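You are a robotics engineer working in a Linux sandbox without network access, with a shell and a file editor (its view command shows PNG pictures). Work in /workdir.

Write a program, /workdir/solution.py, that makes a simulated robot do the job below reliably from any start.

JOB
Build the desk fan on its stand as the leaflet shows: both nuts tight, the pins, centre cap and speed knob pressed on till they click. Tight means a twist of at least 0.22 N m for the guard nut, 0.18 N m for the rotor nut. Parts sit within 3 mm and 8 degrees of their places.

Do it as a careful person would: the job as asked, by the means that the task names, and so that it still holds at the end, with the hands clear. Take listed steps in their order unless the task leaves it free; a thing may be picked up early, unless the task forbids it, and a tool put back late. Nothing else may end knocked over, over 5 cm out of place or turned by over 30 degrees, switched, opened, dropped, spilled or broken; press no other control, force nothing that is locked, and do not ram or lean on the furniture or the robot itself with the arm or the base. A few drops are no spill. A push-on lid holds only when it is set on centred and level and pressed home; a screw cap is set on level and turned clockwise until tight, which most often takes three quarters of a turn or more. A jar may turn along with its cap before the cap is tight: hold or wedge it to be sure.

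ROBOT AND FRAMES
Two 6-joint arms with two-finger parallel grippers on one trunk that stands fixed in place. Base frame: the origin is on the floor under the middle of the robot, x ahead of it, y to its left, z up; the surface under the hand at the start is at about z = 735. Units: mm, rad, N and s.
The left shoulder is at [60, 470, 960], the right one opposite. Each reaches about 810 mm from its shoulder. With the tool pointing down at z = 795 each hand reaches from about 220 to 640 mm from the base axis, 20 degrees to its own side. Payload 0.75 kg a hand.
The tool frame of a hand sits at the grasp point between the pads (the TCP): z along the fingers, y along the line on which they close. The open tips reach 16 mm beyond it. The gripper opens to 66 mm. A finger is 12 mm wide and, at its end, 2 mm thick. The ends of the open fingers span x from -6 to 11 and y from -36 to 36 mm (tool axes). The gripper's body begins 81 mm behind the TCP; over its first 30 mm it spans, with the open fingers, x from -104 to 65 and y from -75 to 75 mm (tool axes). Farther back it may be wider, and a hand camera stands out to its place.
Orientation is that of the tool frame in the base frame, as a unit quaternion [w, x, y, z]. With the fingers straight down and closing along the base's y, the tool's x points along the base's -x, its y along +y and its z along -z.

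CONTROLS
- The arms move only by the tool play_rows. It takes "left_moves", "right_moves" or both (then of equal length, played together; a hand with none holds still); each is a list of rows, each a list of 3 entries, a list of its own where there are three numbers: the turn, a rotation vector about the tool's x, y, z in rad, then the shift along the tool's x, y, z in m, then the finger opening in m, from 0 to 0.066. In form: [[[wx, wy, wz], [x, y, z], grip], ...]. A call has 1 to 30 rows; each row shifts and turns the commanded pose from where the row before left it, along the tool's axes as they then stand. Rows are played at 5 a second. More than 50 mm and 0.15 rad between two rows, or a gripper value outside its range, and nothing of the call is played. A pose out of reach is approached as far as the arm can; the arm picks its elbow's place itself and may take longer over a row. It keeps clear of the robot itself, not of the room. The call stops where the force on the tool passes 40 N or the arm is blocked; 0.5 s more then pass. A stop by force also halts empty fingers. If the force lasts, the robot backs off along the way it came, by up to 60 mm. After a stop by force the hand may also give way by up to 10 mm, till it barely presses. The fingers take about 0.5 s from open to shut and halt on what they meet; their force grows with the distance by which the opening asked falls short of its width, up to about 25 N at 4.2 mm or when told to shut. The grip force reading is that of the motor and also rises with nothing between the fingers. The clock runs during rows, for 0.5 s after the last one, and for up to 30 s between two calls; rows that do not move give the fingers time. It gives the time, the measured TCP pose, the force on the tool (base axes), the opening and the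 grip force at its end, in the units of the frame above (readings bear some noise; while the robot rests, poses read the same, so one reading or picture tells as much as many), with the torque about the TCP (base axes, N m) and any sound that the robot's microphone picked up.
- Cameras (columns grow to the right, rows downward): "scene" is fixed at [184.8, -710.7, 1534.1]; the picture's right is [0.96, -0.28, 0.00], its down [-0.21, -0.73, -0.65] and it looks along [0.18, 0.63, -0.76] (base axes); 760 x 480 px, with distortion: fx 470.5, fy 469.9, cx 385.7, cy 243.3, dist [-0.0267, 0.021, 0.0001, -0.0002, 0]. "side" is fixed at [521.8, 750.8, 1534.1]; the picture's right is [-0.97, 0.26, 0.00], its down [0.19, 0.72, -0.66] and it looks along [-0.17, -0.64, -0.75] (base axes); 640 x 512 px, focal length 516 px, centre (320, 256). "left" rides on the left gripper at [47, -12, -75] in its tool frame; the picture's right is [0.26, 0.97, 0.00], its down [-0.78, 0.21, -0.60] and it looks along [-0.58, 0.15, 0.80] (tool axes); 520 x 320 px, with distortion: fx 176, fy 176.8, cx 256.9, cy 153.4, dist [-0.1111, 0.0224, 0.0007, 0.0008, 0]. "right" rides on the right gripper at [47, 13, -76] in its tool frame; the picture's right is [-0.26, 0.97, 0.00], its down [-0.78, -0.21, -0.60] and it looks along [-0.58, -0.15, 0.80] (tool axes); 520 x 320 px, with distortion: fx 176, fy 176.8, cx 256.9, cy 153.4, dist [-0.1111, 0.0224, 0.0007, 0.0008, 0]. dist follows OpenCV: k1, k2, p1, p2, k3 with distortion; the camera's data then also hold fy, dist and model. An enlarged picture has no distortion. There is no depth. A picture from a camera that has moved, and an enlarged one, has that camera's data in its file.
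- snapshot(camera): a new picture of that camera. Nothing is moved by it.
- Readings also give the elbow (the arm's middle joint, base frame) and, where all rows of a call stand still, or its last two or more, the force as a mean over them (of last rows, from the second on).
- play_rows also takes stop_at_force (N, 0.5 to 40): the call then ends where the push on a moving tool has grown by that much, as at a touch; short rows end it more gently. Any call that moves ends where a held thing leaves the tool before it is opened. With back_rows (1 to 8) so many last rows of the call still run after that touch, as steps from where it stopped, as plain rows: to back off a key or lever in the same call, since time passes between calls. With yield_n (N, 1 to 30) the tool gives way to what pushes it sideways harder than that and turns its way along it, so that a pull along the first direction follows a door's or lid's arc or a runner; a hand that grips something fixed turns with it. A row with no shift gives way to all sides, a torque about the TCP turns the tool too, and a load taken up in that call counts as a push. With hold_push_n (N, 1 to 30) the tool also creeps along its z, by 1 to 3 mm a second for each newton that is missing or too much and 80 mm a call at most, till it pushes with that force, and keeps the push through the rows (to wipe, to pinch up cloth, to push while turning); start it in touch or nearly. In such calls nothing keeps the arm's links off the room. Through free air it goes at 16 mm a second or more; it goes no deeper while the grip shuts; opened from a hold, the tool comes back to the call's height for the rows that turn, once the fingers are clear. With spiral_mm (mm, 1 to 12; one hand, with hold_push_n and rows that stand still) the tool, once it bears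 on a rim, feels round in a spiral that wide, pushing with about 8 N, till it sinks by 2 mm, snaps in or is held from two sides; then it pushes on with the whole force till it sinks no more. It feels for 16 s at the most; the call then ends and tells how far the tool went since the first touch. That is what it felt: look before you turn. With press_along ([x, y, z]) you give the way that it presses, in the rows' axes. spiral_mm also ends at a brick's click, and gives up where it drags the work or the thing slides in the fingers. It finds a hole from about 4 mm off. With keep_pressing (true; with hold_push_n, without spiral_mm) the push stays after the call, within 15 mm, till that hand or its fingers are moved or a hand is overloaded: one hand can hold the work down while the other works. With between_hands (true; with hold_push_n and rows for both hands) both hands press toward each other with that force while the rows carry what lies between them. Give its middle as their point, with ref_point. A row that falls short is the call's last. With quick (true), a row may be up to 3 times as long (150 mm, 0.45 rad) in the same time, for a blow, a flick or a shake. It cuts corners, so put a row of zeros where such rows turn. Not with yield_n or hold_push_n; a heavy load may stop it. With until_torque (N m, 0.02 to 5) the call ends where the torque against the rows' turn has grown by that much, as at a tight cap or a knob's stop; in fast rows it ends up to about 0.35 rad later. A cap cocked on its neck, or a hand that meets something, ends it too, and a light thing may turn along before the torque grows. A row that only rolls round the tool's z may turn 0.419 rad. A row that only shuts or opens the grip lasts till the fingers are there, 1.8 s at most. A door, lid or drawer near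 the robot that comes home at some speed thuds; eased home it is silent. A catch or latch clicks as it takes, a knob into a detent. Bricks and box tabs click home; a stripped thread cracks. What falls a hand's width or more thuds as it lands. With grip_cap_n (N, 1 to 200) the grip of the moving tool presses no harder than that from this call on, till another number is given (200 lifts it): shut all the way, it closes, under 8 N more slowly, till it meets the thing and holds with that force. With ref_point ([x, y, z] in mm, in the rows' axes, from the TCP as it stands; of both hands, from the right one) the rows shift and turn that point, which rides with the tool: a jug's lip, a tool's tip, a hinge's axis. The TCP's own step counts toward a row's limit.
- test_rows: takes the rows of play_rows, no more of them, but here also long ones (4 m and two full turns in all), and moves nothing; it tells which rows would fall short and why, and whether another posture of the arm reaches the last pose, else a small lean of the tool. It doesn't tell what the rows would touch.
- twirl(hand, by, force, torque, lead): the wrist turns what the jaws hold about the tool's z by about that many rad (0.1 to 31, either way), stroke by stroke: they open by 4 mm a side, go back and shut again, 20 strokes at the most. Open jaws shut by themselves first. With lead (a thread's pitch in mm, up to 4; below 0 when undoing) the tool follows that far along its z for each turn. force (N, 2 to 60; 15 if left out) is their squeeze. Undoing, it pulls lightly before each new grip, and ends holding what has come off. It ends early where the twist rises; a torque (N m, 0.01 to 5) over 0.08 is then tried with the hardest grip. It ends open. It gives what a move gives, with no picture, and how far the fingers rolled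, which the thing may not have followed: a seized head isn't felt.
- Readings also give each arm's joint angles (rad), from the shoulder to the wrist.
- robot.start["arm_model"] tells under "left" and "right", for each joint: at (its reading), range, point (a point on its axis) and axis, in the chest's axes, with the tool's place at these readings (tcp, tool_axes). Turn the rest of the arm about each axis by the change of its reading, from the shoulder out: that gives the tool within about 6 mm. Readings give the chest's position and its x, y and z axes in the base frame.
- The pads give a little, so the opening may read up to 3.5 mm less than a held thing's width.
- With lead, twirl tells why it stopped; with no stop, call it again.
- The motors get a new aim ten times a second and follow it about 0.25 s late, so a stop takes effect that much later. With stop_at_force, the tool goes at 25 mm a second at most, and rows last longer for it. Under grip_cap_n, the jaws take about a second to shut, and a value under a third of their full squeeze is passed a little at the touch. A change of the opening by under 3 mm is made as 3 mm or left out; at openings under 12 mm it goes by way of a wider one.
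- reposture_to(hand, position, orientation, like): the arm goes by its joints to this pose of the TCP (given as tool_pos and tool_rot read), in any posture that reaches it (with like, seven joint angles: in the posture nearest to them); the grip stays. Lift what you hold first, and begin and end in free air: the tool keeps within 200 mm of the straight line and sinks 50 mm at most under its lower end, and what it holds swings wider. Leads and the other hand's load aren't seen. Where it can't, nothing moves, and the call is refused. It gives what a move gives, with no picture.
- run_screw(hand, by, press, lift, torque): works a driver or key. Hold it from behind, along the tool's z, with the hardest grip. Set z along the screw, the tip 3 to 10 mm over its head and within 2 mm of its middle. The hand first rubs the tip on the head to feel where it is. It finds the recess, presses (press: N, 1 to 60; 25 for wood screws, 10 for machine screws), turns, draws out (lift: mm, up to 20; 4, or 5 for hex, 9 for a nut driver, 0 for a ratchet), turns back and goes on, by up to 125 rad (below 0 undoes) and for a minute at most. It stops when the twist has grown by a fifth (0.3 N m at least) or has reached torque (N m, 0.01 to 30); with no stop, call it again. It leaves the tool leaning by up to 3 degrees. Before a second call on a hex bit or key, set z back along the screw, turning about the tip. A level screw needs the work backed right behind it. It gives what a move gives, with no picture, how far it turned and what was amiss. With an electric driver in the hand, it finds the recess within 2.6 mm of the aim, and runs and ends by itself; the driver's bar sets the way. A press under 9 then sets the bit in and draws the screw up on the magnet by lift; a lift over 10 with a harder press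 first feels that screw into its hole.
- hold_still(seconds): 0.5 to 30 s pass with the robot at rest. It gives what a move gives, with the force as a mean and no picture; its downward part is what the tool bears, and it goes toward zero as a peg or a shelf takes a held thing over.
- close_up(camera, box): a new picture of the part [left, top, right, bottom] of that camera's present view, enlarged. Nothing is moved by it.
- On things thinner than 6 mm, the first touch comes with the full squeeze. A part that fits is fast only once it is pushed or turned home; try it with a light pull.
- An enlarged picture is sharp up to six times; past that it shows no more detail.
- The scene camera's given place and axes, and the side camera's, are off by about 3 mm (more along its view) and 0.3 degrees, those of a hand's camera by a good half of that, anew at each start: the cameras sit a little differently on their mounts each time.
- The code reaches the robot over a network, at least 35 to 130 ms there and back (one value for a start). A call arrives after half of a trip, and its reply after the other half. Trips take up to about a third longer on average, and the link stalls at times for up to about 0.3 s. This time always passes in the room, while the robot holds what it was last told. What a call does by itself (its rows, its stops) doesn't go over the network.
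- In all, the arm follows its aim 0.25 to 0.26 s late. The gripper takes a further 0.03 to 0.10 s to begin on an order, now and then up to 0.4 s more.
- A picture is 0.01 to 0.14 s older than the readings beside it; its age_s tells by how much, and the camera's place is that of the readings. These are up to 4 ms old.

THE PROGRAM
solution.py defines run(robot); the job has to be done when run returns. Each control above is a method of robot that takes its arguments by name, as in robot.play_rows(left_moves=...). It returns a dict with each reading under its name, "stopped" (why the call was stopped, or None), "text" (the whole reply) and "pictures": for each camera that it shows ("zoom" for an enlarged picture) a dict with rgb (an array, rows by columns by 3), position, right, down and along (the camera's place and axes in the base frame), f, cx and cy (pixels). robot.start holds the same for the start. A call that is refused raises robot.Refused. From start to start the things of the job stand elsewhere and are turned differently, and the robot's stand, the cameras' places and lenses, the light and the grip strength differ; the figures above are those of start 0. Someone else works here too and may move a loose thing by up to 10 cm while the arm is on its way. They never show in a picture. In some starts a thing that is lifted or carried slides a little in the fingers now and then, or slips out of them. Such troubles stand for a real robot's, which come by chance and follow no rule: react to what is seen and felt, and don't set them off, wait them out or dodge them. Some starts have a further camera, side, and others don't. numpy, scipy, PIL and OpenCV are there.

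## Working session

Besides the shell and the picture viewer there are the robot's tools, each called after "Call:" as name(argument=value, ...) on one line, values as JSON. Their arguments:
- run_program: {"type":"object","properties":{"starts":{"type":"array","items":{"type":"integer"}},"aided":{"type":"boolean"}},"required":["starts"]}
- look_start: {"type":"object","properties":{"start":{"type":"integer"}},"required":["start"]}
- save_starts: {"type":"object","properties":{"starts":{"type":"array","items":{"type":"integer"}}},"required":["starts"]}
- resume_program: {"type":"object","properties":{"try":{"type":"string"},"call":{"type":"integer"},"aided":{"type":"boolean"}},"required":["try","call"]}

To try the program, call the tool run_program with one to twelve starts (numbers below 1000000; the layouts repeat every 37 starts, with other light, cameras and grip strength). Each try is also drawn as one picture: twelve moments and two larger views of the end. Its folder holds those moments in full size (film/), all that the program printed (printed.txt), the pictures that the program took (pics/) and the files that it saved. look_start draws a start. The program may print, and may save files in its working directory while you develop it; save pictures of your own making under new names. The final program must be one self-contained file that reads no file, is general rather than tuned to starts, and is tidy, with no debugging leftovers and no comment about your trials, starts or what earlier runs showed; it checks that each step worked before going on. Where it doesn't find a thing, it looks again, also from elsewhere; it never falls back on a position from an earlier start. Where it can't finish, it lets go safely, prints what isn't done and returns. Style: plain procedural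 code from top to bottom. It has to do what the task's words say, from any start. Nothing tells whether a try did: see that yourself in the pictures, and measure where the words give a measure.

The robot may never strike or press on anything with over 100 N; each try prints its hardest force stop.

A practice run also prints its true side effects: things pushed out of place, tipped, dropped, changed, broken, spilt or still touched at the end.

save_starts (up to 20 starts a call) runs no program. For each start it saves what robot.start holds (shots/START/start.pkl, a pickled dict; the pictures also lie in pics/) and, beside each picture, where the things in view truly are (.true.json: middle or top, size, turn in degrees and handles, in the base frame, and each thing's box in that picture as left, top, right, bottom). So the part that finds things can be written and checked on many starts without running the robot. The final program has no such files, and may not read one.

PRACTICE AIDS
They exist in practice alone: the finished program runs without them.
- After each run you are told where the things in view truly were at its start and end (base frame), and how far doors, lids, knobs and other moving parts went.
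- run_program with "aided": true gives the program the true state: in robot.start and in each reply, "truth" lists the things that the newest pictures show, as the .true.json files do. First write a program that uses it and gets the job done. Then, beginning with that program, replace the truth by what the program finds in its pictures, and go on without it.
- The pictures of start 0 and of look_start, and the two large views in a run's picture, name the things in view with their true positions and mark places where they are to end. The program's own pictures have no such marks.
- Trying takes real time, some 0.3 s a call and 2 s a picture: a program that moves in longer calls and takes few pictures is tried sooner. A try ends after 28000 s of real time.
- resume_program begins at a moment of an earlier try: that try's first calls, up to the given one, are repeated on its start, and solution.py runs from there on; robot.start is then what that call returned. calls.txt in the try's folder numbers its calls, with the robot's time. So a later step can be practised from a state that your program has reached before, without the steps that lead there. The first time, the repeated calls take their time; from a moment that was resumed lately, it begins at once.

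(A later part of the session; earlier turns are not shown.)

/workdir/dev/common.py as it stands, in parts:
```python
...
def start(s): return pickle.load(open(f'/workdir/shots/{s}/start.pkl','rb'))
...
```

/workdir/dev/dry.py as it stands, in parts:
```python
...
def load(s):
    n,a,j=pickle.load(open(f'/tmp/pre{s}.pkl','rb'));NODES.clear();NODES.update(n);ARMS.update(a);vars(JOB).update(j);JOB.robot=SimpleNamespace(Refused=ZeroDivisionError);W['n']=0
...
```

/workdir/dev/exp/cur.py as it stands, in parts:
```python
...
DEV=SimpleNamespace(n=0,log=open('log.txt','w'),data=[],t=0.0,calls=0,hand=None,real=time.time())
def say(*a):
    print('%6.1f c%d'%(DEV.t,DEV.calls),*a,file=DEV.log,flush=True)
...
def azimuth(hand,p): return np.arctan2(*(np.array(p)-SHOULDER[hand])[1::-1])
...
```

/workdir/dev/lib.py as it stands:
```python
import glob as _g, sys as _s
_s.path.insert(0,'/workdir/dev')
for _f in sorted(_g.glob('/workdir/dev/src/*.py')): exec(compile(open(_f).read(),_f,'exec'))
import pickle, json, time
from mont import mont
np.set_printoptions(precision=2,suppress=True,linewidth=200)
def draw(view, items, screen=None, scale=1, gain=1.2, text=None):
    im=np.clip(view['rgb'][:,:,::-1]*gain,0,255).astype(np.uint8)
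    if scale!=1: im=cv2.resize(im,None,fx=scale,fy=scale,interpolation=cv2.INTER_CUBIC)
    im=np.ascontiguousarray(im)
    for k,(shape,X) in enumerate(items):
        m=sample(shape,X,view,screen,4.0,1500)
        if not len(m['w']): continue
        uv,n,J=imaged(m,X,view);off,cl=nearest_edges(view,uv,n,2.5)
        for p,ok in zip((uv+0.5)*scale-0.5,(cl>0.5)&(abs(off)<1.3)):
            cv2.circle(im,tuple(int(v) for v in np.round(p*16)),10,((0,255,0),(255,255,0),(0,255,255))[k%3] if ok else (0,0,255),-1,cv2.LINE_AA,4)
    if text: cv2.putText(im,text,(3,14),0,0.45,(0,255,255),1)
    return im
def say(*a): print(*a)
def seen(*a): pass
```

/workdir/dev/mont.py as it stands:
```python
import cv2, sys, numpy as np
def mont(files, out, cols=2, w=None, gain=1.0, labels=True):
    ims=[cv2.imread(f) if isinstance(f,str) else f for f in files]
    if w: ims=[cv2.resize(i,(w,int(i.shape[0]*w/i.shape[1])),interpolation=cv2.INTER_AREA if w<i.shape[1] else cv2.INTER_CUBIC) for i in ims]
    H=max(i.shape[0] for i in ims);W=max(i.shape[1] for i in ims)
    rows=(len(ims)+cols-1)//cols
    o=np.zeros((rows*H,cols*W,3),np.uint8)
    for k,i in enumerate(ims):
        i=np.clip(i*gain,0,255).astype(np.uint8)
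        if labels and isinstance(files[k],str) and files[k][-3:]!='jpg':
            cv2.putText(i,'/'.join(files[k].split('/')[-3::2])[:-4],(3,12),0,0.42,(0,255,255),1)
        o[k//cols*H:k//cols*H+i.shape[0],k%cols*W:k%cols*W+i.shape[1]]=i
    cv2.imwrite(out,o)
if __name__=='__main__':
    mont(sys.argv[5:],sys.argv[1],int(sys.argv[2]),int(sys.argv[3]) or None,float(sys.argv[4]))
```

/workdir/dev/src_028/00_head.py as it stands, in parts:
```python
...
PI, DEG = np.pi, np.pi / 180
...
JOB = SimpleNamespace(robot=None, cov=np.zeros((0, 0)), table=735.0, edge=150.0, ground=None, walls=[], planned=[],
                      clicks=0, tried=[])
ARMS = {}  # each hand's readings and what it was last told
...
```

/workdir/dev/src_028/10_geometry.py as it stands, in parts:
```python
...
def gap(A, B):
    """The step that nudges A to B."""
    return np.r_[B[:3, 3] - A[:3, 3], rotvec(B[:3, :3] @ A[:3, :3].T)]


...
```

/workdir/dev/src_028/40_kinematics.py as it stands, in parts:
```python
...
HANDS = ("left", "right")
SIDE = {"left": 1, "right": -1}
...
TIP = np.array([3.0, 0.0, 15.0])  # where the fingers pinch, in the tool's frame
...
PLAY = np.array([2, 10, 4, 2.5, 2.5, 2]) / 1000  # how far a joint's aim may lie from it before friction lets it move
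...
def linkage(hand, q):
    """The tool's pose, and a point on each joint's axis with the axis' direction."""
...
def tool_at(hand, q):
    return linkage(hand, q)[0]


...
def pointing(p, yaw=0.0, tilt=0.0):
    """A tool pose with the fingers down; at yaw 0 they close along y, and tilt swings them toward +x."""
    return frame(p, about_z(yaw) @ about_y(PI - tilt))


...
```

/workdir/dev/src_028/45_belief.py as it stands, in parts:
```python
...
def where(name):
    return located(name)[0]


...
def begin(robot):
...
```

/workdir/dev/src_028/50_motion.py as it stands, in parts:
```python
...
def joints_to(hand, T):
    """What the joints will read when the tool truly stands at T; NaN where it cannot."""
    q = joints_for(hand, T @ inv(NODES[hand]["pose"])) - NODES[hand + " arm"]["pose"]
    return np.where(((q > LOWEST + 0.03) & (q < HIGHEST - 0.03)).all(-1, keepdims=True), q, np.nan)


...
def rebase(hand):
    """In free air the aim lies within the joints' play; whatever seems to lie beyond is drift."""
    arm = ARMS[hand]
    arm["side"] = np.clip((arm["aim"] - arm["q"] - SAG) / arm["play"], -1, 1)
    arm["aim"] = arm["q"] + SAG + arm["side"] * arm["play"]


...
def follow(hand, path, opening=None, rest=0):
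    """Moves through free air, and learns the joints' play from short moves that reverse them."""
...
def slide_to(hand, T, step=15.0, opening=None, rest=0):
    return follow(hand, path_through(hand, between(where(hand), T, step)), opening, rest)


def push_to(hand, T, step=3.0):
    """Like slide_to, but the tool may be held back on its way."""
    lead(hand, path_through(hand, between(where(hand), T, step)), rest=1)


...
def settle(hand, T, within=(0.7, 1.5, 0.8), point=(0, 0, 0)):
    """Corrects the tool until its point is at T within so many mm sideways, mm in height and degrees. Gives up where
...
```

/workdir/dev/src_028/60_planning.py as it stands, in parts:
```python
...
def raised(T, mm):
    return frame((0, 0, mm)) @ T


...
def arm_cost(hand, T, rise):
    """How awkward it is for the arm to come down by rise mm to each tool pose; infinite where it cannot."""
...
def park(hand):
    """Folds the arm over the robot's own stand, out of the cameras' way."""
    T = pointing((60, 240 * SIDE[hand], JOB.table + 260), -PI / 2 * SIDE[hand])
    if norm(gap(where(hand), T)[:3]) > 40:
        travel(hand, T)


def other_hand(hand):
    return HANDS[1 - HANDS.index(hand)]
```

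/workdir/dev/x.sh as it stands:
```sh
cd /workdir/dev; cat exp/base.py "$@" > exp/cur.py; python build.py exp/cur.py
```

View /workdir/view/a.png

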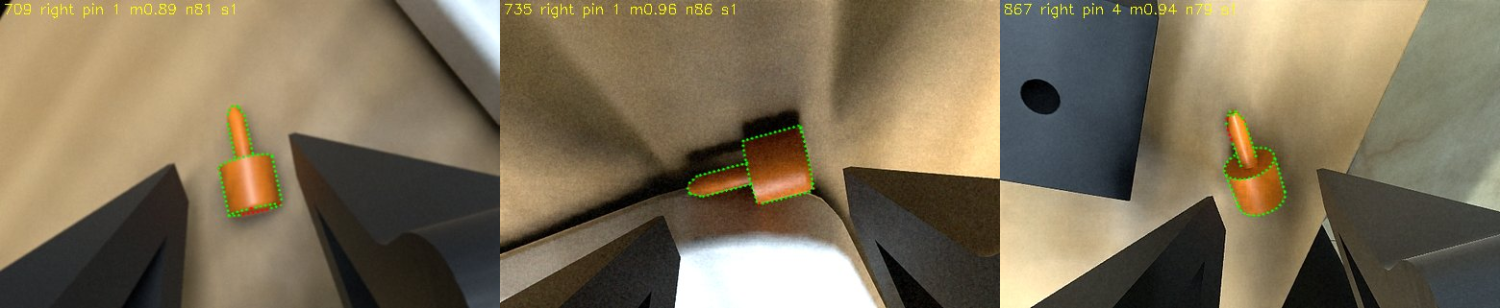

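```bash
cd /workdir && cp -r dev/src dev/src_028 && cat dev/src/57_survey.py && cat dev/build.py dev/exp/none.py dev/D; ls dev/exp
```

```text
# ---------------------------------------------------------------- finding the parts on the table

CORNER, CELL, CELLS = np.array([150, -640]), np.array([350, 272]), (2, 5)  # the table is searched cell by cell
GRID = np.moveaxis(np.indices(CELL * CELLS), 0, -1) + CORNER
# kind: how many there are; a mark (place, ring radius, colour, radius and colour of a ring around it); yaws to try
LOOKS = {"stand": (1, (0, 0, 96), 15, "dark", 31, "white", np.arange(18) * 20),
         "rear guard": (1, (0, 0, 43), 89, "white", 116, "wood", np.arange(6) * 15),
         "front guard": (1, (0, 0, 16), 89, "white", 116, "wood", np.arange(6) * 15),
         "rack": (1, (0, 0, 18), 14, "black", 72, "wood", np.arange(9) * 20),
         "cover": (1, (0, 0, 15), 21, "teal", 36, "wood", [0]),
         "blade": (4, (40, -5, 9), 12, "teal", 30, "wood", np.arange(12) * 30),
         "cap": (1, (0, 0, 10), 14, "teal", 26, "wood", [0]),
         "hub": (1, (0, 0, 18), 22, "white", 36, "wood", np.arange(3) * 30),
         "guard nut": (1, (0, 0, 12), 21, "grey", 34, "wood", [0]),
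         "rotor nut": (1, (0, 0, 18), 9, "grey", 21, "wood", [0]),
         "knob": (1, (0, 0, 15), 9, "black", 20, "wood", [0]),
         "spacer": (1, (0, 0, 7), 7.5, "brass", 17, "wood", [0]),
         "pin": (4, (0, 0, 6), 3.5, "orange", 14, "wood", np.arange(8) * 45)}


def grown(mask, by):
    return cv2.distanceTransform(np.uint8(~mask), cv2.DIST_L2, 3) <= by * 1.001


def top_view(camera, eye, tiles):
    """The tiles as one picture that looks straight down from the eye, with a pixel for each mm of the table."""
    points = np.dstack([GRID, np.full(GRID.shape[:2], JOB.table + 8)])
    rgb, inmost = np.zeros(points.shape, np.uint8), np.zeros(GRID.shape[:2])
    for tile in tiles:
        uv = np.float32(project(tile, points))
        inside = np.minimum(uv, tile["size"] - 1 - uv).min(-1)
        rgb[inside > inmost] = np.maximum(cv2.remap(tile["rgb"], uv, None, cv2.INTER_LINEAR), 1)[inside > inmost]
        inmost = np.maximum(inmost, inside)
    masks = colours_in(rgb)
    bare = masks["wood"] & masks["bright"]
    if camera == "scene":
        JOB.edge = CORNER[0] + np.argmax(bare.mean(1) > 0.4 * bare.mean(1).max())
    return dict(masks, filled=grown(~bare, 2), camera=camera, rgb=rgb, size=(CELL * CELLS)[::-1], dist=None,
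                pose=frame(eye, np.array([[0, 1, 0], [1, 0, 0], [0, 0, -1]])), f=eye[2] - JOB.table - 8,
                centre=(eye[:2] - CORNER)[::-1])


def scan(camera):
    view, tiles = whole_view(camera), []
    eye = view["pose"][:3, 3]
    for cell in np.ndindex(CELLS):
        (x0, y0), (x1, y1) = CORNER + CELL * cell, CORNER + CELL * cell + CELL
        corners = rectangle(x0, x1, y0, y1, JOB.table + 8)
        if camera not in HANDS or norm(corners.mean(0) - eye) < 560:
            tiles.append(zoom(camera, corners, 2))
    return top_view(camera, eye, [tile for tile in tiles if tile])


def colours_in(rgb):
    """A mask for each colour, judged against the table's wood so that the light and the camera do not matter."""
    r, g, b = np.moveaxis(np.log(cv2.blur(np.float32(rgb), (3, 3)) + 6), -1, 0)
    warm = (r - g > 0.06) & (b - g < -0.15) & (g > 3.7)
    red, blue, light = (x - np.median(np.r_[x[warm], 0]) for x in (r - g, b - g, g))
    plain = (abs(red + 0.25) < 0.13) & (blue > 0.22) & (rgb[..., 1] > 0)
    return {"wood": (abs(red) < 0.1) & (abs(blue) < 0.18) & (light > -1.1),
            "teal": (red < -0.45) & (abs(blue - 0.32) < 0.17), "brass": (blue < -0.2) & (red < 0.3),
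            "orange": (red > 0.2) & (blue < 0.05) & (blue > -2.8 * red),
            "white": plain & (light > 0.22), "dark": plain & (light < 0.22),
            "grey": plain & (abs(light + 0.15) < 0.45), "black": plain & (light < -0.35), "bright": light > -0.5}


def ring_mean(mask, radius):
    n = int(radius + 3)
    kernel = np.float32(np.maximum(2 - abs(np.hypot(*np.mgrid[-n:n + 1, -n:n + 1]) - radius), 0))
    return cv2.filter2D(np.float32(mask), -1, kernel / kernel.sum(), borderType=cv2.BORDER_CONSTANT)


def resting(kind):
    """A part's pose on the table, at the origin."""
    return frame((0, 0, JOB.table + 6.45), about_y(PI / 2)) if kind == "pin" else upright(z=JOB.table)


def marks_in(view, kind):
    """Where the kind's mark shows in the top view, the clearest first."""
    _, mark, inner, colour, outer, around, _ = LOOKS[kind]
    z = apply(resting(kind), mark)[2]
    scale = view["f"] / (view["pose"][2, 3] - z)
    inside, outside = ring_mean(view[colour], inner * scale), ring_mean(view[around], outer * scale)
    score = cv2.GaussianBlur(inside * (0.4 + outside), (0, 0), 2)
    peaks = (score == cv2.dilate(score, np.ones((int(min(outer, 30)) | 1,) * 2))) & (inside > 0.4) & (outside > 0.22)
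    return on_level(view, np.argwhere(peaks)[np.argsort(-score[peaks]), ::-1], z)


def pose_at(view, kind, seed, screen):
    """The best fit of a part of that kind that has its mark near the seed, if about half of it shows."""
    _, mark, *_, yaws = LOOKS[kind]
    reach, turn = (28, 28, 1.5) if kind == "rack" else (5, 5, 1.5), np.ptp(yaws[:2]) / 2.5 + 0.1
    fits = []
    for yaw in yaws:
        X = upright(yaw=yaw * DEG) @ resting(kind)
        arm = X[:3, :3] @ mark
        X, cov = frame(seed - arm, X[:3, :3]), carried(spread(reach, (0.4, 0.4, turn)), -arm)
        start = search(SHAPES[kind], X, cov, [view], screen, 400)
        found = refine(SHAPES[kind], start, X, cov * 2, [view], screen, (4, 3, 2.5, 2.5))
        shown, whole = (sample(SHAPES[kind], found["pose"], view, cover, 1.5)["P"] for cover in (screen, None))
        u, v = np.round(project(view, apply(found["pose"], shown))).astype(int).T
        filled = view["filled"][v, u].sum() / max(len(u), len(whole) / 2, 1)
        fits.append(dict(found, match=found["match"] * filled ** 2))
    return max(fits, key=lambda f: f["match"] * min(f["count"], 20))


def sightings(view, kind, wanted, taken):
    """Up to so many poses of parts of that kind in the top view, apart from the taken pairs of shape and pose."""
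    screen, seeds = joined(*taken, *robot_parts(view["camera"])), marks_in(view, kind)
    seeds = seeds[(distances(joined(*taken), seeds) > 4) & (seeds[:, 0] > JOB.edge - 25)]
    found = []
    for seed in seeds[:wanted + 4]:
        if all(norm(apply(f["pose"], LOOKS[kind][1]) - seed) > 20 for f in found):
            f = pose_at(view, kind, seed, screen)
            say("  seed", kind, seed.round(), round(f["match"], 2), round(f["count"]))  # dev
            found += [f] if f["match"] > 0.6 and f["count"] > 10 else []
        if sum(f["match"] > 0.8 for f in found) == wanted:
            break
    return [f["pose"] for f in sorted(found, key=lambda f: -f["match"])[:wanted]]


import sys,glob
parts=sorted(glob.glob('/workdir/dev/src/*.py'))
upto=sys.argv[2] if len(sys.argv)>2 else '99'
txt=''.join(open(f).read() for f in parts if f.split('/')[-1][:2]<=upto)
if len(sys.argv)>1 and sys.argv[1]!='-': txt+='\n'+open(sys.argv[1]).read()
open('/workdir/solution.py','w').write(txt.rstrip()+'\n')
compile(txt,'s','exec');print(len(txt.splitlines()),'lines')
#!/bin/bash
export OMP_NUM_THREADS=1; cd /workdir/dev
python dry.py "range(0,18,2)" $1 > /tmp/d0.txt 2>&1 & python dry.py "range(1,18,2)" $1 > /tmp/d1.txt 2>&1; wait; sort -n /tmp/d0.txt /tmp/d1.txt | cut -c1-220
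base.py
cur.py
e1.py
e10.py
e11.py
e12.py
e13.py
e14.py
e2.py
e3.py
e4.py
e5.py
e6.py
e7.py
e8.py
e9.py
lib1.py
none.py
sv.py
```

```bash
cd /workdir && RUN=028 dev/S 17 "===== pin 4" 22; RUN=028 dev/S 12 "SITE" 14; RUN=028 dev/S 14 "===== rear guard" 22
```

```text
===== pin 4
PLAN pin 4 right cost 14.97 False [ 375. -114.  741.] tilt [14. 15.]
  < play_rows stopped in row 1 (right hand): the force on the tool passed its limit at 41 N (the readings are from after the stop); the commanded pose is now
grip pin 4 11.5 [-2.91 -1.51 -0.7 ]
  < play_rows stopped in row 3 (right hand): the force on the tool passed its limit at 40 N (the readings are from after the stop); the commanded pose is now
TROUBLE the right arm was stopped: stopped in row 3 (right hand): the force on the tool passed its limit at 40 N (the readings are from after the stop); the 
GONE [] MISSING []
PLAN pin 4 right cost 4.68 False [425. -89. 742.] tilt [0. 2.]
grip pin 4 11.5 [-0.54  0.18  0.05]
PLAN pin 4 left cost 3.44 True [255. 286. 880.] tilt [36. 55.]
grip pin 4 11.5 [-4.47 -0.89  0.83]
lined up False pin 4 rel [ 71.48  71.06 161.06] [  -0.4    0.6 -149.6]
pushed pin 4 rel [ 71.16  68.99 155.05] [  -0.5   -0.3 -150. ]
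load pin 4 rel [ 70.26  69.06 154.98] [   1.5    0.4 -149.8] [2.5  9.9  1.32]
down pin 4 rel [ 69.16  68.09 149.48] [  -1.5   -1.2 -149.9]
bear 7 [-1.6 -2.3 12.4] pin 4 rel [ 69.17  68.43 149.37] [  -1.    -1.7 -150.6]
bear 11 [ 0.4 -1.  11.3] pin 4 rel [ 69.71  69.44 147.41] [   0.3   -2.5 -151.7]
  < play_rows None ['heard: snap']
bear 15 [ 0.5 -0.5 17.3] pin 4 rel [ 71.1   72.11 144.22] [   1.9   -3.2 -153. ]
DONE pin 4 rel [ 71.26  70.56 145.19] [  -0.5   -3.2 -153.5] [0.63 0.11 2.37] [True, True, False]
===== cap
PLAN cap left cost 0.35 True [304. 200. 930.] tilt [0. 0.]
SITE [495.29   7.26] 73 -> [321. -60.] 180 cost [18.97   inf 18.97] [1.19]
ASIDE blade 3 right cost 2.20 [ 369. -238.  735.]
grip blade 3 5.5 [-0.23  0.47  0.49]
ASIDE blade 1 right cost 2.29 [ 475. -394.  735.]
grip blade 1 5.5 [-0.57 -0.26 -1.16]
ASIDE pin 3 right cost 5.27 [ 650. -364.  741.] SEARCH pin 3 right 0.8358498473250339 68.0 [ 0.18 -0.08 -0.44 -0.   -0.   -0.  ]
grip pin 3 11.5 [-0.63 -0.97  0.15]
ASIDE guard nut right cost 5.34 [ 651. -415.  735.]
grip guard nut 48.1 [-0.06 -0.88 -0.87]
grip stand 31.1 [-0.16 -0.4  -0.01] slid tip [324.3 -63.4 838. ] w 31.1 F [ 3.8  3.3 -3.4] pre [-5.   2.3  1.5] SLID [-5.69  3.3  -0.07 -0.    0.    0.15]
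grip stand 31.1 [0.49 0.31 0.15] slid tip [319.9 -63.  836.3] w 30.7 F [  5.5   8.6 -11.2] pre [-0.2  4.2 14.3] SLID [ 0.83  2.03 -0.03 -0.    0.    0.03]
===== knob
PLAN knob left cost 0.33 True [324.  50. 755.] tilt [0. 0.]
grip knob 24.8 [-0.83 -0.2   0.47]
===== rear guard
ASIDE blade 3 right cost 2.73 [ 622. -360.  735.]
grip blade 3 5.8 [-0.08 -0.57  0.17]
PLAN rear guard left cost 0.86 True [ 400. -106.  830.] tilt [15. 15.]
grip rear guard 3.0 [-0.09  1.54 -0.34]
lined up False rear guard rel [  0.4   -0.11 101.25] [   0.2   -0.3 -180. ]
pushed rear guard rel [ 0.52 -1.35 93.66] [  0.2   0.  180. ]
load rear guard rel [ 0.87 -1.35 95.31] [  0.   -0.8 180. ] [1.61 0.71 0.5 ]
down rear guard rel [ 0.04  0.22 99.51] [  0.1  -0.4 179.9]
bear 3 [ 0.2 -0.7  1.2] rear guard rel [ 1.35 -2.19 96.55] [ -0.3   0.6 179.5]
bear 7 [ 2.4 -3.7  4. ] rear guard rel [ 2.   -5.64 91.55] [ -0.4   1.9 179. ]
DONE rear guard rel [ 1.21 -2.75 96.04] [  0.   -4.4 179.2] [3.   1.44 2.89] [True, True, True]
TROUBLE the rear guard does not sit right
GONE [] MISSING []
PLAN rear guard right cost 0.04 True [ 398. -107.  830.] tilt [3. 0.]
grip rear guard 3.2 [-1.28 -0.44  0.2 ]
lined up False rear guard rel [ -0.69  -0.11 101.42] [   0.3    0.3 -179.9]
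pushed rear guard rel [-1.99 -0.41 93.11] [  0.3  -0.5 179.6]
load rear guard rel [-0.83 -0.25 95.72] [ -0.2   0.5 179.7] [0.87 1.12 0.44]
down rear guard rel [-1.18  0.19 94.85] [ -0.1   0.1 179.6]
DONE rear guard rel [-0.63 -0.6  94.54] [  0.   -0.2 179.8] [ 0.87 -0.06  0.26] [True, True, True]
===== guard nut
```

```bash
cd /workdir/dev && for f in exp/e*.py; do echo "$f: $(wc -l <$f) $(grep -o 'play\|side\|rebase\|settle\|bear' $f | sort | uniq -c | paste -sd' ' | tr -s ' ')"; done; ls *.py | paste -sd' '; ls ../runs | sed 's/_start.*//' | uniq -c | paste -sd' '
```

```text
exp/e1.py: 37  6 play
exp/e10.py: 67  1 play 2 rebase 1 settle
exp/e11.py: 16  1 play 2 rebase 1 side
exp/e12.py: 16 
exp/e13.py: 72  11 bear 1 play 2 rebase 1 settle
exp/e14.py: 23  2 bear
exp/e2.py: 14  8 play
exp/e3.py: 30  2 settle
exp/e4.py: 12 
exp/e5.py: 22  1 side
exp/e6.py: 11  1 settle
exp/e7.py: 16 
exp/e8.py: 28  1 side
exp/e9.py: 6 
a1.py a2.py b2.py b3.py b4.py body.py build.py bundle.py chk.py common.py dry.py ed.py err.py feas.py finger.py kin0.py leaflet.py lib.py mont.py off.py ov.py plot.py pmodels.py rk.py rk2.py rk3.py slips.py stat.py sv.py sv2.py t1.py t2.py t3.py tab.py top.py v.py
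      1 002       1 003       1 004       1 005       1 006       3 007       4 008       2 009       1 010       2 011       1 012       1 013       2 014       1 015      10 016       4 017       1 018       3 019       3 020       1 021       1 022       1 023       1 024       1 025       6 026      12 027      12 028
```

```bash
cd /workdir/dev && cat > exp/e15.py <<'E'
RAW=[]
_send=send
def send(hand,aims,opening=None,**o):
    a=ARMS[hand];a0,q0=a['aim'].copy(),a['q'].copy();r=_send(hand,aims,opening,**o)
    RAW.append(dict(hand=hand,tag=DEV.hand,a0=a0,aims=np.array(aims),q0=q0,q=a['q'].copy(),F=a['force'].copy(),stop=r['stopped']));return r
def main(robot):
    begin(robot);rng=np.random.default_rng(int(robot.start['left_tool_pos'][0]))
    JOB.walls=[]
    for hand in HANDS:
        park(other_hand(hand));n=0
        while n<12:
            p=np.array([rng.uniform(250,500),SIDE[hand]*rng.uniform(-150,450),735+rng.uniform(215,260)])
            T=pointing(p,azimuth(hand,p)+rng.uniform(-1.2,1.2),rng.choice([0,0,15,30,45])*DEG)
            if not arm_cost(hand,T,30)<3: continue
            n+=1;DEV.hand=(n,'go')
            follow(hand,[joints_to(hand,raised(T,25))],rest=1)
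            DEV.hand=(n,'down');slide_to(hand,T,5,rest=1);e=gap(where(hand),T)
            DEV.hand=(n,'settle');c=DEV.calls;ok=settle(hand,T,(0.6,1.2,0.8),TIP);c=DEV.calls-c
            DEV.hand=(n,'push');push_to(hand,raised(T,-8),2);say(hand,n,e[:3],ok,c,gap(where(hand),raised(T,-8))[:3])
            a=ARMS[hand]['aim'].copy();DEV.hand=(n,'hyst')
            for s in (-1,1,-1,1): send(hand,list(np.linspace(ARMS[hand]['aim'],a+s*0.03,4)[1:])+[a+s*0.03])
            DEV.hand=(n,'small')
            for k in range(6): send(hand,[ARMS[hand]['aim']+rng.normal(0,1,6)*PLAY*1.2]*(1+k%2))
            rebase(hand)
        park(hand)
    pickle.dump(RAW,open('raw.pkl','wb'))
E
./x.sh exp/e15.py
```

```text
2196 lines
```

Call:
run_program(starts=[0,3,5,8], aided=true)

```text
start 0: the program ran to its end; ended at 484 s after 406 calls; force stops 0; side effects: none; picture: runs/029_start0/film.png
truly, at the start (base frame, mm): fan stand middle [450.0, 25.0, 818.0], turned -94.0 degrees; rear guard middle [512.0, 266.0, 757.0], turned -5.0 degrees; brass spacer middle [333.0, 172.0, 740.0], turned -119.0 degrees; rotor hub middle [255.0, 195.0, 744.0], turned -121.0 degrees; fan blade middle [299.0, -197.0, 748.0], turned 170.0 degrees; fan blade middle [242.0, -32.0, 748.0], turned 174.0 degrees; fan blade middle [267.0, -298.0, 748.0], turned 94.0 degrees; fan blade middle [345.0, -300.0, 748.0], turned -135.0 degrees; hub cover middle [338.0, 239.0, 742.0], turned 80.0 degrees; front guard middle [502.0, -240.0, 768.0], turned 81.0 degrees; guard nut middle [270.0, 80.0, 741.0], turned -67.0 degrees; rotor nut middle [401.0, 478.0, 745.0], turned -86.0 degrees; guard pin middle [356.0, -120.0, 742.0], turned -12.0 degrees; guard pin middle [294.0, -439.0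, 742.0], turned -80.0 degrees; guard pin middle [223.0, -367.0, 742.0], turned -114.0 degrees; guard pin middle [453.0, -434.0, 742.0], turned -142.0 degrees
truly, at the end (base frame, mm): fan stand middle [450.0, 25.0, 818.0], turned -94.0 degrees; rear guard middle [512.0, 266.0, 757.0], turned -5.0 degrees; brass spacer middle [333.0, 172.0, 740.0], turned -119.0 degrees; rotor hub middle [255.0, 195.0, 744.0], turned -121.0 degrees; fan blade middle [299.0, -197.0, 748.0], turned 170.0 degrees; fan blade middle [242.0, -32.0, 748.0], turned 174.0 degrees; fan blade middle [267.0, -298.0, 748.0], turned 94.0 degrees; fan blade middle [345.0, -300.0, 748.0], turned -135.0 degrees; hub cover middle [338.0, 239.0, 742.0], turned 80.0 degrees; front guard middle [502.0, -240.0, 768.0], turned 81.0 degrees; guard nut middle [270.0, 80.0, 741.0], turned -67.0 degrees; rotor nut middle [401.0, 478.0, 745.0], turned -86.0 degrees; guard pin middle [356.0, -120.0, 742.0], turned -12.0 degrees; guard pin middle [294.0, -439.0, 742.0], turned -80.0 degrees; guard pin middle [223.0, -367.0, 742.0], turned -114.0 degrees; guard pin middle [453.0, -434.0, 742.0], turned -142.0 degrees

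start 3: the program ran to its end; ended at 483 s after 399 calls; force stops 0; side effects: none; picture: runs/029_start3/film.png
truly, at the start (base frame, mm): fan stand middle [552.0, 16.0, 818.0], turned -102.0 degrees; rear guard middle [588.0, 244.0, 757.0], turned -90.0 degrees; brass spacer middle [493.0, -114.0, 740.0], turned -95.0 degrees; rotor hub middle [307.0, 154.0, 744.0], turned 88.0 degrees; fan blade middle [327.0, 16.0, 748.0], turned -17.0 degrees; fan blade middle [336.0, -99.0, 748.0], turned 9.0 degrees; fan blade middle [263.0, -195.0, 748.0], turned 88.0 degrees; fan blade middle [383.0, -226.0, 748.0], turned 41.0 degrees; hub cover middle [341.0, 327.0, 742.0], turned -105.0 degrees; front guard middle [552.0, -277.0, 768.0], turned -3.0 degrees; guard nut middle [394.0, 98.0, 741.0], turned -178.0 degrees; rotor nut middle [389.0, 224.0, 745.0], turned 58.0 degrees; guard pin middle [409.0, -301.0, 742.0], turned -111.0 degrees; guard pin middle [508.0, -436.0, 742.0], turned 148.0 degrees; guard pin middle [268.0, -311.0, 742.0], turned -7.0 degrees; guard pin middle [294.0, -275.0, 742.0], turned -80.0 degrees
truly, at the end (base frame, mm): fan stand middle [552.0, 16.0, 818.0], turned -102.0 degrees; rear guard middle [588.0, 244.0, 757.0], turned -90.0 degrees; brass spacer middle [493.0, -114.0, 740.0], turned -95.0 degrees; rotor hub middle [307.0, 154.0, 744.0], turned 88.0 degrees; fan blade middle [327.0, 16.0, 748.0], turned -17.0 degrees; fan blade middle [336.0, -99.0, 748.0], turned 9.0 degrees; fan blade middle [263.0, -195.0, 748.0], turned 88.0 degrees; fan blade middle [383.0, -226.0, 748.0], turned 41.0 degrees; hub cover middle [341.0, 327.0, 742.0], turned -105.0 degrees; front guard middle [552.0, -277.0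, 768.0], turned -3.0 degrees; guard nut middle [394.0, 98.0, 741.0], turned -178.0 degrees; rotor nut middle [389.0, 224.0, 745.0], turned 58.0 degrees; guard pin middle [409.0, -301.0, 742.0], turned -111.0 degrees; guard pin middle [508.0, -436.0, 742.0], turned 148.0 degrees; guard pin middle [268.0, -311.0, 742.0], turned -7.0 degrees; guard pin middle [294.0, -275.0, 742.0], turned -80.0 degrees

start 5: the program ran to its end; ended at 491 s after 408 calls; force stops 0; side effects: none; picture: runs/029_start5/film.png
truly, at the start (base frame, mm): fan stand middle [463.0, 79.0, 818.0], turned -89.0 degrees; rear guard middle [539.0, 296.0, 757.0], turned -178.0 degrees; brass spacer middle [512.0, 511.0, 740.0], turned 9.0 degrees; rotor hub middle [310.0, 401.0, 744.0], turned 155.0 degrees; fan blade middle [325.0, -45.0, 748.0], turned 80.0 degrees; fan blade middle [604.0, -52.0, 748.0], turned -14.0 degrees; fan blade middle [292.0, -176.0, 748.0], turned -85.0 degrees; fan blade middle [514.0, -346.0, 748.0], turned -74.0 degrees; hub cover middle [270.0, 230.0, 742.0], turned 150.0 degrees; front guard middle [535.0, -190.0, 768.0], turned -90.0 degrees; guard nut middle [305.0, 102.0, 741.0], turned -175.0 degrees; rotor nut middle [385.0, 225.0, 745.0], turned 25.0 degrees; guard pin middle [383.0, -144.0, 742.0], turned 20.0 degrees; guard pin middle [347.0, -259.0, 742.0], turned -177.0 degrees; guard pin middle [290.0, -248.0, 742.0], turned -139.0 degrees; guard pin middle [414.0, -42.0, 742.0], turned -26.0 degrees
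truly, at the end (base frame, mm): fan stand middle [463.0, 79.0, 818.0], turned -89.0 degrees; rear guard middle [539.0, 296.0, 757.0], turned -178.0 degrees; brass spacer middle [512.0, 511.0, 740.0], turned 9.0 degrees; rotor hub middle [310.0, 401.0, 744.0], turned 155.0 degrees; fan blade middle [325.0, -45.0, 748.0], turned 80.0 degrees; fan blade middle [604.0, -52.0, 748.0], turned -14.0 degrees; fan blade middle [292.0, -176.0, 748.0], turned -85.0 degrees; fan blade middle [514.0, -346.0, 748.0], turned -74.0 degrees; hub cover middle [270.0, 230.0, 742.0], turned 150.0 degrees; front guard middle [535.0, -190.0, 768.0], turned -90.0 degrees; guard nut middle [305.0, 102.0, 741.0], turned -175.0 degrees; rotor nut middle [385.0, 225.0, 745.0], turned 25.0 degrees; guard pin middle [383.0, -144.0, 742.0], turned 20.0 degrees; guard pin middle [347.0, -259.0, 742.0], turned -177.0 degrees; guard pin middle [290.0, -248.0, 742.0], turned -139.0 degrees; guard pin middle [414.0, -42.0, 742.0], turned -26.0 degrees

start 8: the program ran to its end; ended at 502 s after 387 calls; force stops 0; side effects: none; picture: runs/029_start8/film.png
truly, at the start (base frame, mm): fan stand middle [601.0, 117.0, 818.0], turned 82.0 degrees; rear guard middle [611.0, 362.0, 757.0], turned -179.0 degrees; brass spacer middle [491.0, 425.0, 740.0], turned -102.0 degrees; rotor hub middle [418.0, 283.0, 744.0], turned -119.0 degrees; fan blade middle [319.0, -33.0, 748.0], turned 82.0 degrees; fan blade middle [609.0, -68.0, 748.0], turned 32.0 degrees; fan blade middle [392.0, -243.0, 748.0], turned -126.0 degrees; fan blade middle [408.0, -90.0, 748.0], turned -160.0 degrees; hub cover middle [364.0, 469.0, 742.0], turned -10.0 degrees; front guard middle [631.0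, -227.0, 768.0], turned -87.0 degrees; guard nut middle [434.0, 176.0, 741.0], turned -67.0 degrees; rotor nut middle [338.0, 148.0, 745.0], turned 122.0 degrees; guard pin middle [478.0, -443.0, 742.0], turned -161.0 degrees; guard pin middle [489.0, -246.0, 742.0], turned 147.0 degrees; guard pin middle [323.0, -112.0, 742.0], turned 91.0 degrees; guard pin middle [394.0, -330.0, 742.0], turned 59.0 degrees
truly, at the end (base frame, mm): fan stand middle [601.0, 117.0, 818.0], turned 82.0 degrees; rear guard middle [611.0, 362.0, 757.0], turned -179.0 degrees; brass spacer middle [491.0, 425.0, 740.0], turned -102.0 degrees; rotor hub middle [418.0, 283.0, 744.0], turned -119.0 degrees; fan blade middle [319.0, -33.0, 748.0], turned 82.0 degrees; fan blade middle [609.0, -68.0, 748.0], turned 32.0 degrees; fan blade middle [392.0, -243.0, 748.0], turned -126.0 degrees; fan blade middle [408.0, -90.0, 748.0], turned -160.0 degrees; hub cover middle [364.0, 469.0, 742.0], turned -10.0 degrees; front guard middle [631.0, -227.0, 768.0], turned -87.0 degrees; guard nut middle [434.0, 176.0, 741.0], turned -67.0 degrees; rotor nut middle [338.0, 148.0, 745.0], turned 122.0 degrees; guard pin middle [478.0, -443.0, 742.0], turned -161.0 degrees; guard pin middle [489.0, -246.0, 742.0], turned 147.0 degrees; guard pin middle [323.0, -112.0, 742.0], turned 91.0 degrees; guard pin middle [394.0, -330.0, 742.0], turned 59.0 degrees
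```

```bash
cd /workdir/dev && export OMP_NUM_THREADS=1 && cat > hy.py <<'E'
from lib import *
import glob
np.set_printoptions(precision=1,suppress=True,linewidth=200)
def grav(hand,q):
    T,pts,ax=linkage(hand,q);out=np.zeros(6)
    links=[(2,(pts[1]+pts[2])/2,0.8),(3,(pts[2]+pts[3])/2,0.6),(5,pts[3]+0.4*(T[:3,3]-pts[3]),0.9)]
    for upto,p,m in links:
        for j in range(upto+1 if upto==5 else upto): out[j]+=ax[j]@np.cross(p-pts[j],(0,0,-9.81*m))/1000
    return out
R={s:pickle.load(open(f'/workdir/runs/029_start{s}/raw.pkl','rb')) for s in (0,3,5,8)}
if __name__=='__main__':
  for s,raw in R.items():
    for hand in HANDS:
        P=[];G=[];M=[]
        for n in range(1,13):
            h=[r for r in raw if r['hand']==hand and r['tag']==(n,'hyst')][:4]
            e=np.array([r['aims'][-1]-r['q'] for r in h])*1000
            P.append((e[1]+e[3]-e[0]-e[2])/4);M.append(e.mean(0));G.append(grav(hand,h[0]['q']))
        P,G,M=map(np.array,(P,G,M))
        print(s,hand,'play',P.mean(0),'sd',P.std(0))
        for j in (1,2,4):
            c=np.polyfit(abs(G[:,j]),P[:,j],1);d=np.polyfit(G[:,j],M[:,j],1)
            print('    j',j,'G',G[:,j].min().round(1),G[:,j].max().round(1),'play fit',c.round(2),'res',(P[:,j]-np.polyval(c,abs(G[:,j]))).std().round(1),'| sag fit',d.round(2),'sd',M[:,j].std().round(1),'res',(M[:,j]-np.polyval(d,G[:,j])).std().round(1))
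E
python hy.py; for s in 0 3; do grep -e " left " -e " right " ../runs/029_start$s/log.txt | cut -c12-100 | head -12; done
```

```text
0 left play [ 2.1 11.6  7.2  2.9  4.   1.5] sd [0.9 1.7 2.5 1.5 2.4 2.5]
    j 1 G 3.5 7.0 play fit [1.3 4.6] res 1.1 | sag fit [-2.9  2.9] sd 4.0 res 2.9
    j 2 G 3.4 3.7 play fit [  4.9 -10.1] res 2.4 | sag fit [  7.7 -23.7] sd 3.7 res 3.6
    j 4 G 0.0 0.3 play fit [-9.   4.9] res 2.3 | sag fit [13.4 -3.5] sd 3.4 res 3.2
0 right play [ 2.  10.9  5.7  3.5  4.2  2.5] sd [1.2 2.7 2.7 1.6 1.8 1.8]
    j 1 G 3.1 8.0 play fit [1.4 4. ] res 1.5 | sag fit [  0.7 -13.4] sd 5.2 res 5.1
    j 2 G 3.0 3.7 play fit [  4.8 -10.7] res 2.6 | sag fit [-7.6 27.2] sd 4.0 res 3.8
    j 4 G -0.2 0.2 play fit [-13.5   5.4] res 1.6 | sag fit [11.8 -3.1] sd 3.3 res 3.1
3 left play [ 2.2 12.4  4.7  4.   3.9  1.3] sd [1.1 3.3 3.  1.3 2.4 2.2]
    j 1 G 0.8 8.5 play fit [1.5 4.1] res 1.0 | sag fit [-0.9 -7.4] sd 3.9 res 3.3
    j 2 G 3.4 3.9 play fit [-17.6  68.2] res 1.8 | sag fit [ 10.1 -32.4] sd 4.4 res 4.2
    j 4 G -0.0 0.3 play fit [13.7  1.6] res 2.0 | sag fit [ 4.3 -4.8] sd 2.5 res 2.4
3 right play [ 1.2 11.6  7.2  1.9  3.9  3.3] sd [1.  3.3 1.2 3.9 1.4 3.3]
    j 1 G 2.0 7.5 play fit [1.6 3. ] res 1.2 | sag fit [ -0.5 -11.2] sd 5.8 res 5.8
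    j 2 G 3.3 3.9 play fit [0.5 5.4] res 1.2 | sag fit [-0.2  4.6] sd 4.9 res 4.9
    j 4 G 0.0 0.5 play fit [0.5 3.8] res 1.4 | sag fit [-5.5 -1.6] sd 2.7 res 2.5
5 left play [ 1.2 11.3  5.4  2.6  3.8  0.8] sd [1.3 2.8 1.7 2.  1.5 2.2]
    j 1 G 2.1 7.6 play fit [1.4 4.8] res 0.9 | sag fit [  0.1 -12.2] sd 5.6 res 5.6
    j 2 G 3.3 3.9 play fit [0.2 4.8] res 1.7 | sag fit [-10.   39.7] sd 5.2 res 4.9
    j 4 G 0.0 0.5 play fit [1.9 3.5] res 1.5 | sag fit [ 0.8 -2.5] sd 3.4 res 3.3
5 right play [ 1.9 11.4  7.7  2.6  3.   1.8] sd [1.5 2.7 1.4 1.1 2.1 1.8]
    j 1 G 1.8 8.4 play fit [1.2 5.5] res 1.3 | sag fit [  1.4 -16.6] sd 4.7 res 3.7
    j 2 G 3.1 3.9 play fit [0.8 5. ] res 1.4 | sag fit [  7.9 -22.8] sd 3.6 res 3.3
    j 4 G -0.1 0.4 play fit [-1.2  3.1] res 2.1 | sag fit [-12.2  -1.8] sd 4.3 res 4.0
8 left play [ 2.3 11.2  6.4  3.7  3.2  1.1] sd [1.6 3.6 2.1 2.4 1.6 3.6]
    j 1 G 1.9 7.7 play fit [1.9 1.8] res 1.0 | sag fit [ -0.5 -10.1] sd 4.6 res 4.5
    j 2 G 3.1 3.6 play fit [-1.6 11.9] res 2.1 | sag fit [ 2.3 -4.9] sd 4.5 res 4.5
    j 4 G -0.1 0.4 play fit [-5.4  3.8] res 1.5 | sag fit [14.7 -4.3] sd 4.7 res 4.3
8 right play [3.  9.7 6.9 2.7 3.  2.3] sd [1.9 3.  1.3 1.7 1.  2.9]
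    j 1 G 1.1 7.9 play fit [1.5 3.8] res 0.9 | sag fit [-0.9 -7.2] sd 4.3 res 3.9
    j 2 G 3.3 3.7 play fit [-3.2 18.2] res 1.2 | sag fit [ 2.  -5.5] sd 4.1 res 4.1
    j 4 G 0.0 0.3 play fit [0.9 2.9] res 0.9 | sag fit [11.4 -1.2] sd 3.2 res 3.0
eft 1 [-1.08  1.61 -0.4 ] True 4 [-0.18  0.91 -1.1 ]
left 2 [-0.45 -0.27 -1.59] False 6 [-0.85 -0.07 -1.69]
left 3 [-0.61  1.69 -4.57] True 3 [-0.21 -0.71  0.03]
left 4 [-1.42  1.13 -1.1 ] True 3 [-1.92 -0.87  0.8 ]
left 5 [-0.03  0.12  0.38] True 0 [ 0.97 -0.38  1.48]
left 6 [ 1.   -0.85  0.6 ] True 3 [-0.3   0.45  1.5 ]
 left 7 [ 0.68 -0.56  1.14] True 3 [-0.12 -0.06  0.24]
 left 8 [ 0.79 -1.28  1.25] True 2 [0.39 0.22 0.15]
 left 9 [-0.31 -0.81  1.72] True 2 [-0.31 -0.51  0.82]
 left 10 [-0.6  -1.25  0.55] False 5 [ 0.3   0.35 -0.75]
 left 11 [-1.43  0.77 -0.68] False 6 [-0.33  0.87 -0.18]
 left 12 [ 0.81  0.5  -1.03] True 5 [-0.99 -1.   -2.43]
eft 1 [ 0.03 -0.02 -0.97] True 0 [ 0.03 -0.32 -0.07]
left 2 [-3.07  0.25 -0.12] True 3 [1.53 1.35 2.38]
left 3 [-0.06 -0.17  0.28] True 0 [-0.56  0.13  0.78]
left 4 [ 0.03 -0.13 -1.55] True 1 [-0.07 -0.23  1.15]
left 5 [-2.94  0.02 16.84] True 3 [-0.44  0.12  0.84]
left 6 [ 2.52  1.6  -3.77] True 5 [-0.68 -1.1   0.23]
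 left 7 [ 0.88  1.16 -0.05] False 6 [-1.12  0.16  0.15]
 left 8 [-1.07  0.05 -1.59] True 3 [-0.07  0.25  1.61]
 left 9 [ 2.61 -2.17  3.07] True 5 [ 0.01 -0.47 -0.03]
 left 10 [-0.94  1.24  2.4 ] True 4 [-0.24  0.14 -2.2 ]
 left 11 [-0.62 -0.38 -1.74] True 1 [-0.32  0.62 -0.34]
 left 12 [0.73 0.76 2.66] True 1 [ 0.23  0.06 -1.34]
```

```bash
cd /workdir/dev && export OMP_NUM_THREADS=1 && cat > hy2.py <<'E'
from hy import *
def reach(hand,q):
    T,pts,ax=linkage(hand,q);u=np.cross(ax[1],(0,0,1));return np.array([(p-pts[0])@u for p in (pts[2],pts[3],T[:3,3])])
X=[];Y=[]
for s,raw in R.items():
  for hand in HANDS:
    for n in range(1,13):
        h=[r for r in raw if r['hand']==hand and r['tag']==(n,'hyst')][:4]
        e=np.array([r['aims'][-1]-r['q'] for r in h])*1000;Y.append((e[1]+e[3]-e[0]-e[2])/4);X.append(np.r_[1,reach(hand,h[0]['q'])/100])
X,Y=np.array(X),np.array(Y)
np.set_printoptions(precision=2)
for cols in ([0,1,2,3],[0,1,2],[0,2],[0,3]):
    c=np.linalg.lstsq(X[:,cols],Y[:,1],rcond=None)[0];print(cols,c,(Y[:,1]-X[:,cols]@c).std())
c=np.linalg.lstsq(X[:,[0,1,2]],Y[:,1],rcond=None)[0]
print('mean',Y.mean(0),Y.std(0))
def play(hand,q): p=Y.mean(0).copy();p[1]=c@np.r_[1,reach(hand,q)[:2]/100];return p/1000
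np.set_printoptions(precision=1)
for w,thr,sc in ((1,0.3,1),(0.7,0.3,1),(0.5,0.3,1),(1,1.5,1),(1,0.3,0.9),(1,0.3,1.1)):
  E={}
  for s,raw in R.items():
    for hand in HANDS:
        off=None
        for r in [r for r in raw if r['hand']==hand]:
            p=play(hand,r['q0'])*sc;q=r['q0'].copy()
            if off is None: off=np.zeros(6)
            cen=r['a0']-r['q0']-off
            for a in r['aims']: p=play(hand,q)*sc;q0=q;q=np.clip(q,a-cen-p,a-cen+p)
            p=play(hand,r['q'])*sc
            if r['tag']: E.setdefault(r['tag'][1],[]).append(np.r_[(r['q']-q)*1000,gap(tool_at(hand,q),tool_at(hand,r['q']))[:3]])
            now=np.clip(r['aims'][-1]-cen-r['q'],-p,p);d=r['q']-r['q0']
            off=np.where(abs(d)>thr/1000,w*np.sign(d)*p+(1-w)*now,now)
  print('w',w,'thr',thr,'sc',sc)
  for k,v in E.items():
    if k!='go': print('   %-7s'%k,(np.median(abs(np.array(v)),0)*1.48),np.sqrt((np.array(v)**2).mean(0)))
for r in R[3]:
    if r['hand']=='left' and r['tag'] and r['tag'][0]==5 and r['tag'][1] in('go','down'): print(r['tag'],(r['a0']*1000).round(),(r['q0']*1000).round(),(r['aims'][-1]*1000).round(),(r['q']*1000).round(),r['F'])
E
python hy2.py
```

```text
[0, 1, 2, 3] [3.94 0.99 1.17 0.55] 1.250332813862555
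[0, 1, 2] [6.84 1.98 0.78] 1.2657254686113446
[0, 2] [1.71 2.62] 1.2825150467277868
[0, 3] [1.19 2.44] 1.4714307610987662
mean [ 1.98 11.27  6.41  2.98  3.62  1.81] [1.48 3.01 2.31 2.2  1.89 2.73]
w 1 thr 0.3 sc 1
   down    [2.3 4.1 5.4 3.3 5.5 5.4 1.1 0.9 1. ] [3.2 4.7 7.6 4.2 5.3 5.6 1.4 1.2 1.3]
   settle  [1.  1.3 2.1 2.5 3.6 3.2 0.6 0.6 0.8] [1.7 2.3 3.5 4.4 4.1 5.5 0.7 0.6 1.3]
   push    [1.4 3.  6.2 3.8 5.6 4.  1.2 0.8 2.1] [2.  5.6 6.3 4.9 5.4 5.6 1.2 1.  2.8]
   hyst    [3.3 3.9 5.3 4.4 4.5 5.8 1.2 1.  1.2] [3.7 5.2 6.1 7.  5.  7.9 1.2 1.  2.2]
   small   [1.3 1.8 2.4 2.8 3.2 3.4 0.7 0.6 1. ] [2.  4.8 3.8 4.5 3.9 5.  0.7 0.7 1.8]
w 0.7 thr 0.3 sc 1
   down    [2.3 4.3 6.  3.3 5.4 5.5 1.1 0.9 1. ] [2.9 5.2 7.4 4.3 5.  5.5 1.3 1.  1.4]
   settle  [1.1 1.3 2.2 2.5 3.4 3.2 0.6 0.5 0.8] [1.6 2.2 3.4 4.3 3.9 5.4 0.7 0.6 1.2]
   push    [1.2 2.9 5.7 3.5 4.8 4.4 0.9 0.8 1.9] [1.9 4.7 5.3 4.7 4.8 5.4 1.1 0.8 2. ]
   hyst    [3.  3.7 5.  4.  4.3 5.5 1.2 1.  1.2] [3.5 4.4 5.8 6.7 4.8 7.7 1.1 1.  1.7]
   small   [1.2 1.8 2.  2.4 3.1 3.2 0.6 0.6 0.8] [1.8 3.7 3.4 4.4 3.8 4.8 0.7 0.7 1.4]
w 0.5 thr 0.3 sc 1
   down    [2.4 5.3 6.8 3.8 5.2 5.5 1.  0.9 1.2] [2.7 5.9 7.4 4.4 4.9 5.4 1.2 1.  1.7]
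   settle  [1.1 1.3 2.3 2.5 3.4 3.1 0.6 0.5 0.8] [1.6 2.3 3.4 4.2 3.8 5.4 0.7 0.6 1.1]
   push    [1.3 3.2 5.  3.5 4.8 4.1 0.9 0.8 1.6] [1.8 4.1 4.9 4.6 4.5 5.4 1.  0.8 1.7]
   hyst    [2.9 3.7 5.1 3.9 4.2 5.5 1.1 1.  1.3] [3.4 4.  5.7 6.6 4.7 7.7 1.1 1.  1.6]
   small   [1.1 1.7 1.9 2.4 3.  3.1 0.6 0.6 0.8] [1.8 3.3 3.2 4.3 3.7 4.8 0.7 0.7 1.2]
w 1 thr 1.5 sc 1
   down    [2.3 4.1 5.4 3.3 5.5 5.4 1.1 0.9 1. ] [3.2 4.3 7.6 4.2 5.3 5.6 1.4 1.2 1.2]
   settle  [1.  1.3 2.1 2.5 3.6 3.2 0.6 0.5 0.8] [1.7 2.2 3.3 4.4 4.  5.5 0.7 0.6 1. ]
   push    [1.5 2.4 5.2 2.8 4.9 4.4 0.9 0.7 1.4] [1.8 3.6 5.1 4.7 4.6 5.6 0.9 0.9 1.7]
   hyst    [3.1 3.8 5.3 4.5 4.5 5.6 1.2 1.  1.2] [3.6 4.2 6.1 7.  5.  7.9 1.2 1.  1.5]
   small   [1.2 1.5 2.1 2.7 3.2 3.4 0.6 0.6 0.8] [1.9 3.5 3.4 4.5 3.9 5.  0.7 0.7 1.3]
w 1 thr 0.3 sc 0.9
   down    [2.3 4.4 5.7 3.3 5.  5.5 1.1 0.8 1.5] [3.1 5.  8.  4.2 5.2 5.6 1.4 1.1 1.4]
   settle  [1.1 1.3 2.2 2.5 3.6 3.2 0.7 0.6 0.8] [1.7 2.3 3.5 4.4 4.1 5.5 0.7 0.6 1.3]
   push    [1.4 3.1 6.  3.7 5.1 4.  1.  1.  2.2] [2.  5.7 6.2 4.8 5.3 5.6 1.2 1.  2.7]
   hyst    [3.1 4.2 5.7 4.4 4.4 5.8 1.3 1.1 2. ] [3.7 5.4 6.3 7.  5.  7.9 1.3 1.1 2.5]
   small   [1.3 1.9 2.4 2.8 3.2 3.4 0.7 0.6 0.9] [2.  4.7 3.8 4.5 3.9 4.9 0.7 0.7 1.8]
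w 1 thr 0.3 sc 1.1
   down    [2.3 4.1 5.3 3.4 5.3 5.4 1.2 0.8 1. ] [3.3 5.  7.4 4.2 5.3 5.7 1.4 1.2 1.5]
   settle  [1.  1.3 2.2 2.5 3.7 3.3 0.6 0.5 0.8] [1.7 2.3 3.5 4.4 4.1 5.6 0.7 0.6 1.2]
   push    [1.5 3.1 5.5 3.8 6.3 4.4 1.1 0.8 2.1] [2.  5.6 6.4 5.  5.5 5.7 1.3 1.  2.9]
   hyst    [3.4 5.1 5.  4.5 4.6 5.6 1.3 1.  2. ] [3.7 5.9 6.2 7.  5.  7.9 1.3 1.  2.6]
   small   [1.3 1.9 2.4 2.8 3.2 3.4 0.7 0.6 1. ] [2.  4.9 3.8 4.5 4.  5.  0.7 0.7 1.9]
(5, 'go') [ 329.  126. 1810.  -36. 1050.  314.] [ 327.  132. 1805.  -33. 1050.  311.] [1347.  792.  567. -273. 1329.  553.] [1347.  821.  533. -276. 1350.  546.] [-3.8 14.7 -3.2]
(5, 'down') [1347.  799.  541. -273. 1345.  549.] [1347.  821.  533. -276. 1350.  546.] [1343.  743.  717. -282. 1218.  584.] [1341.  790.  713. -282. 1217.  578.] [  4.  -19.9   1.6]
```

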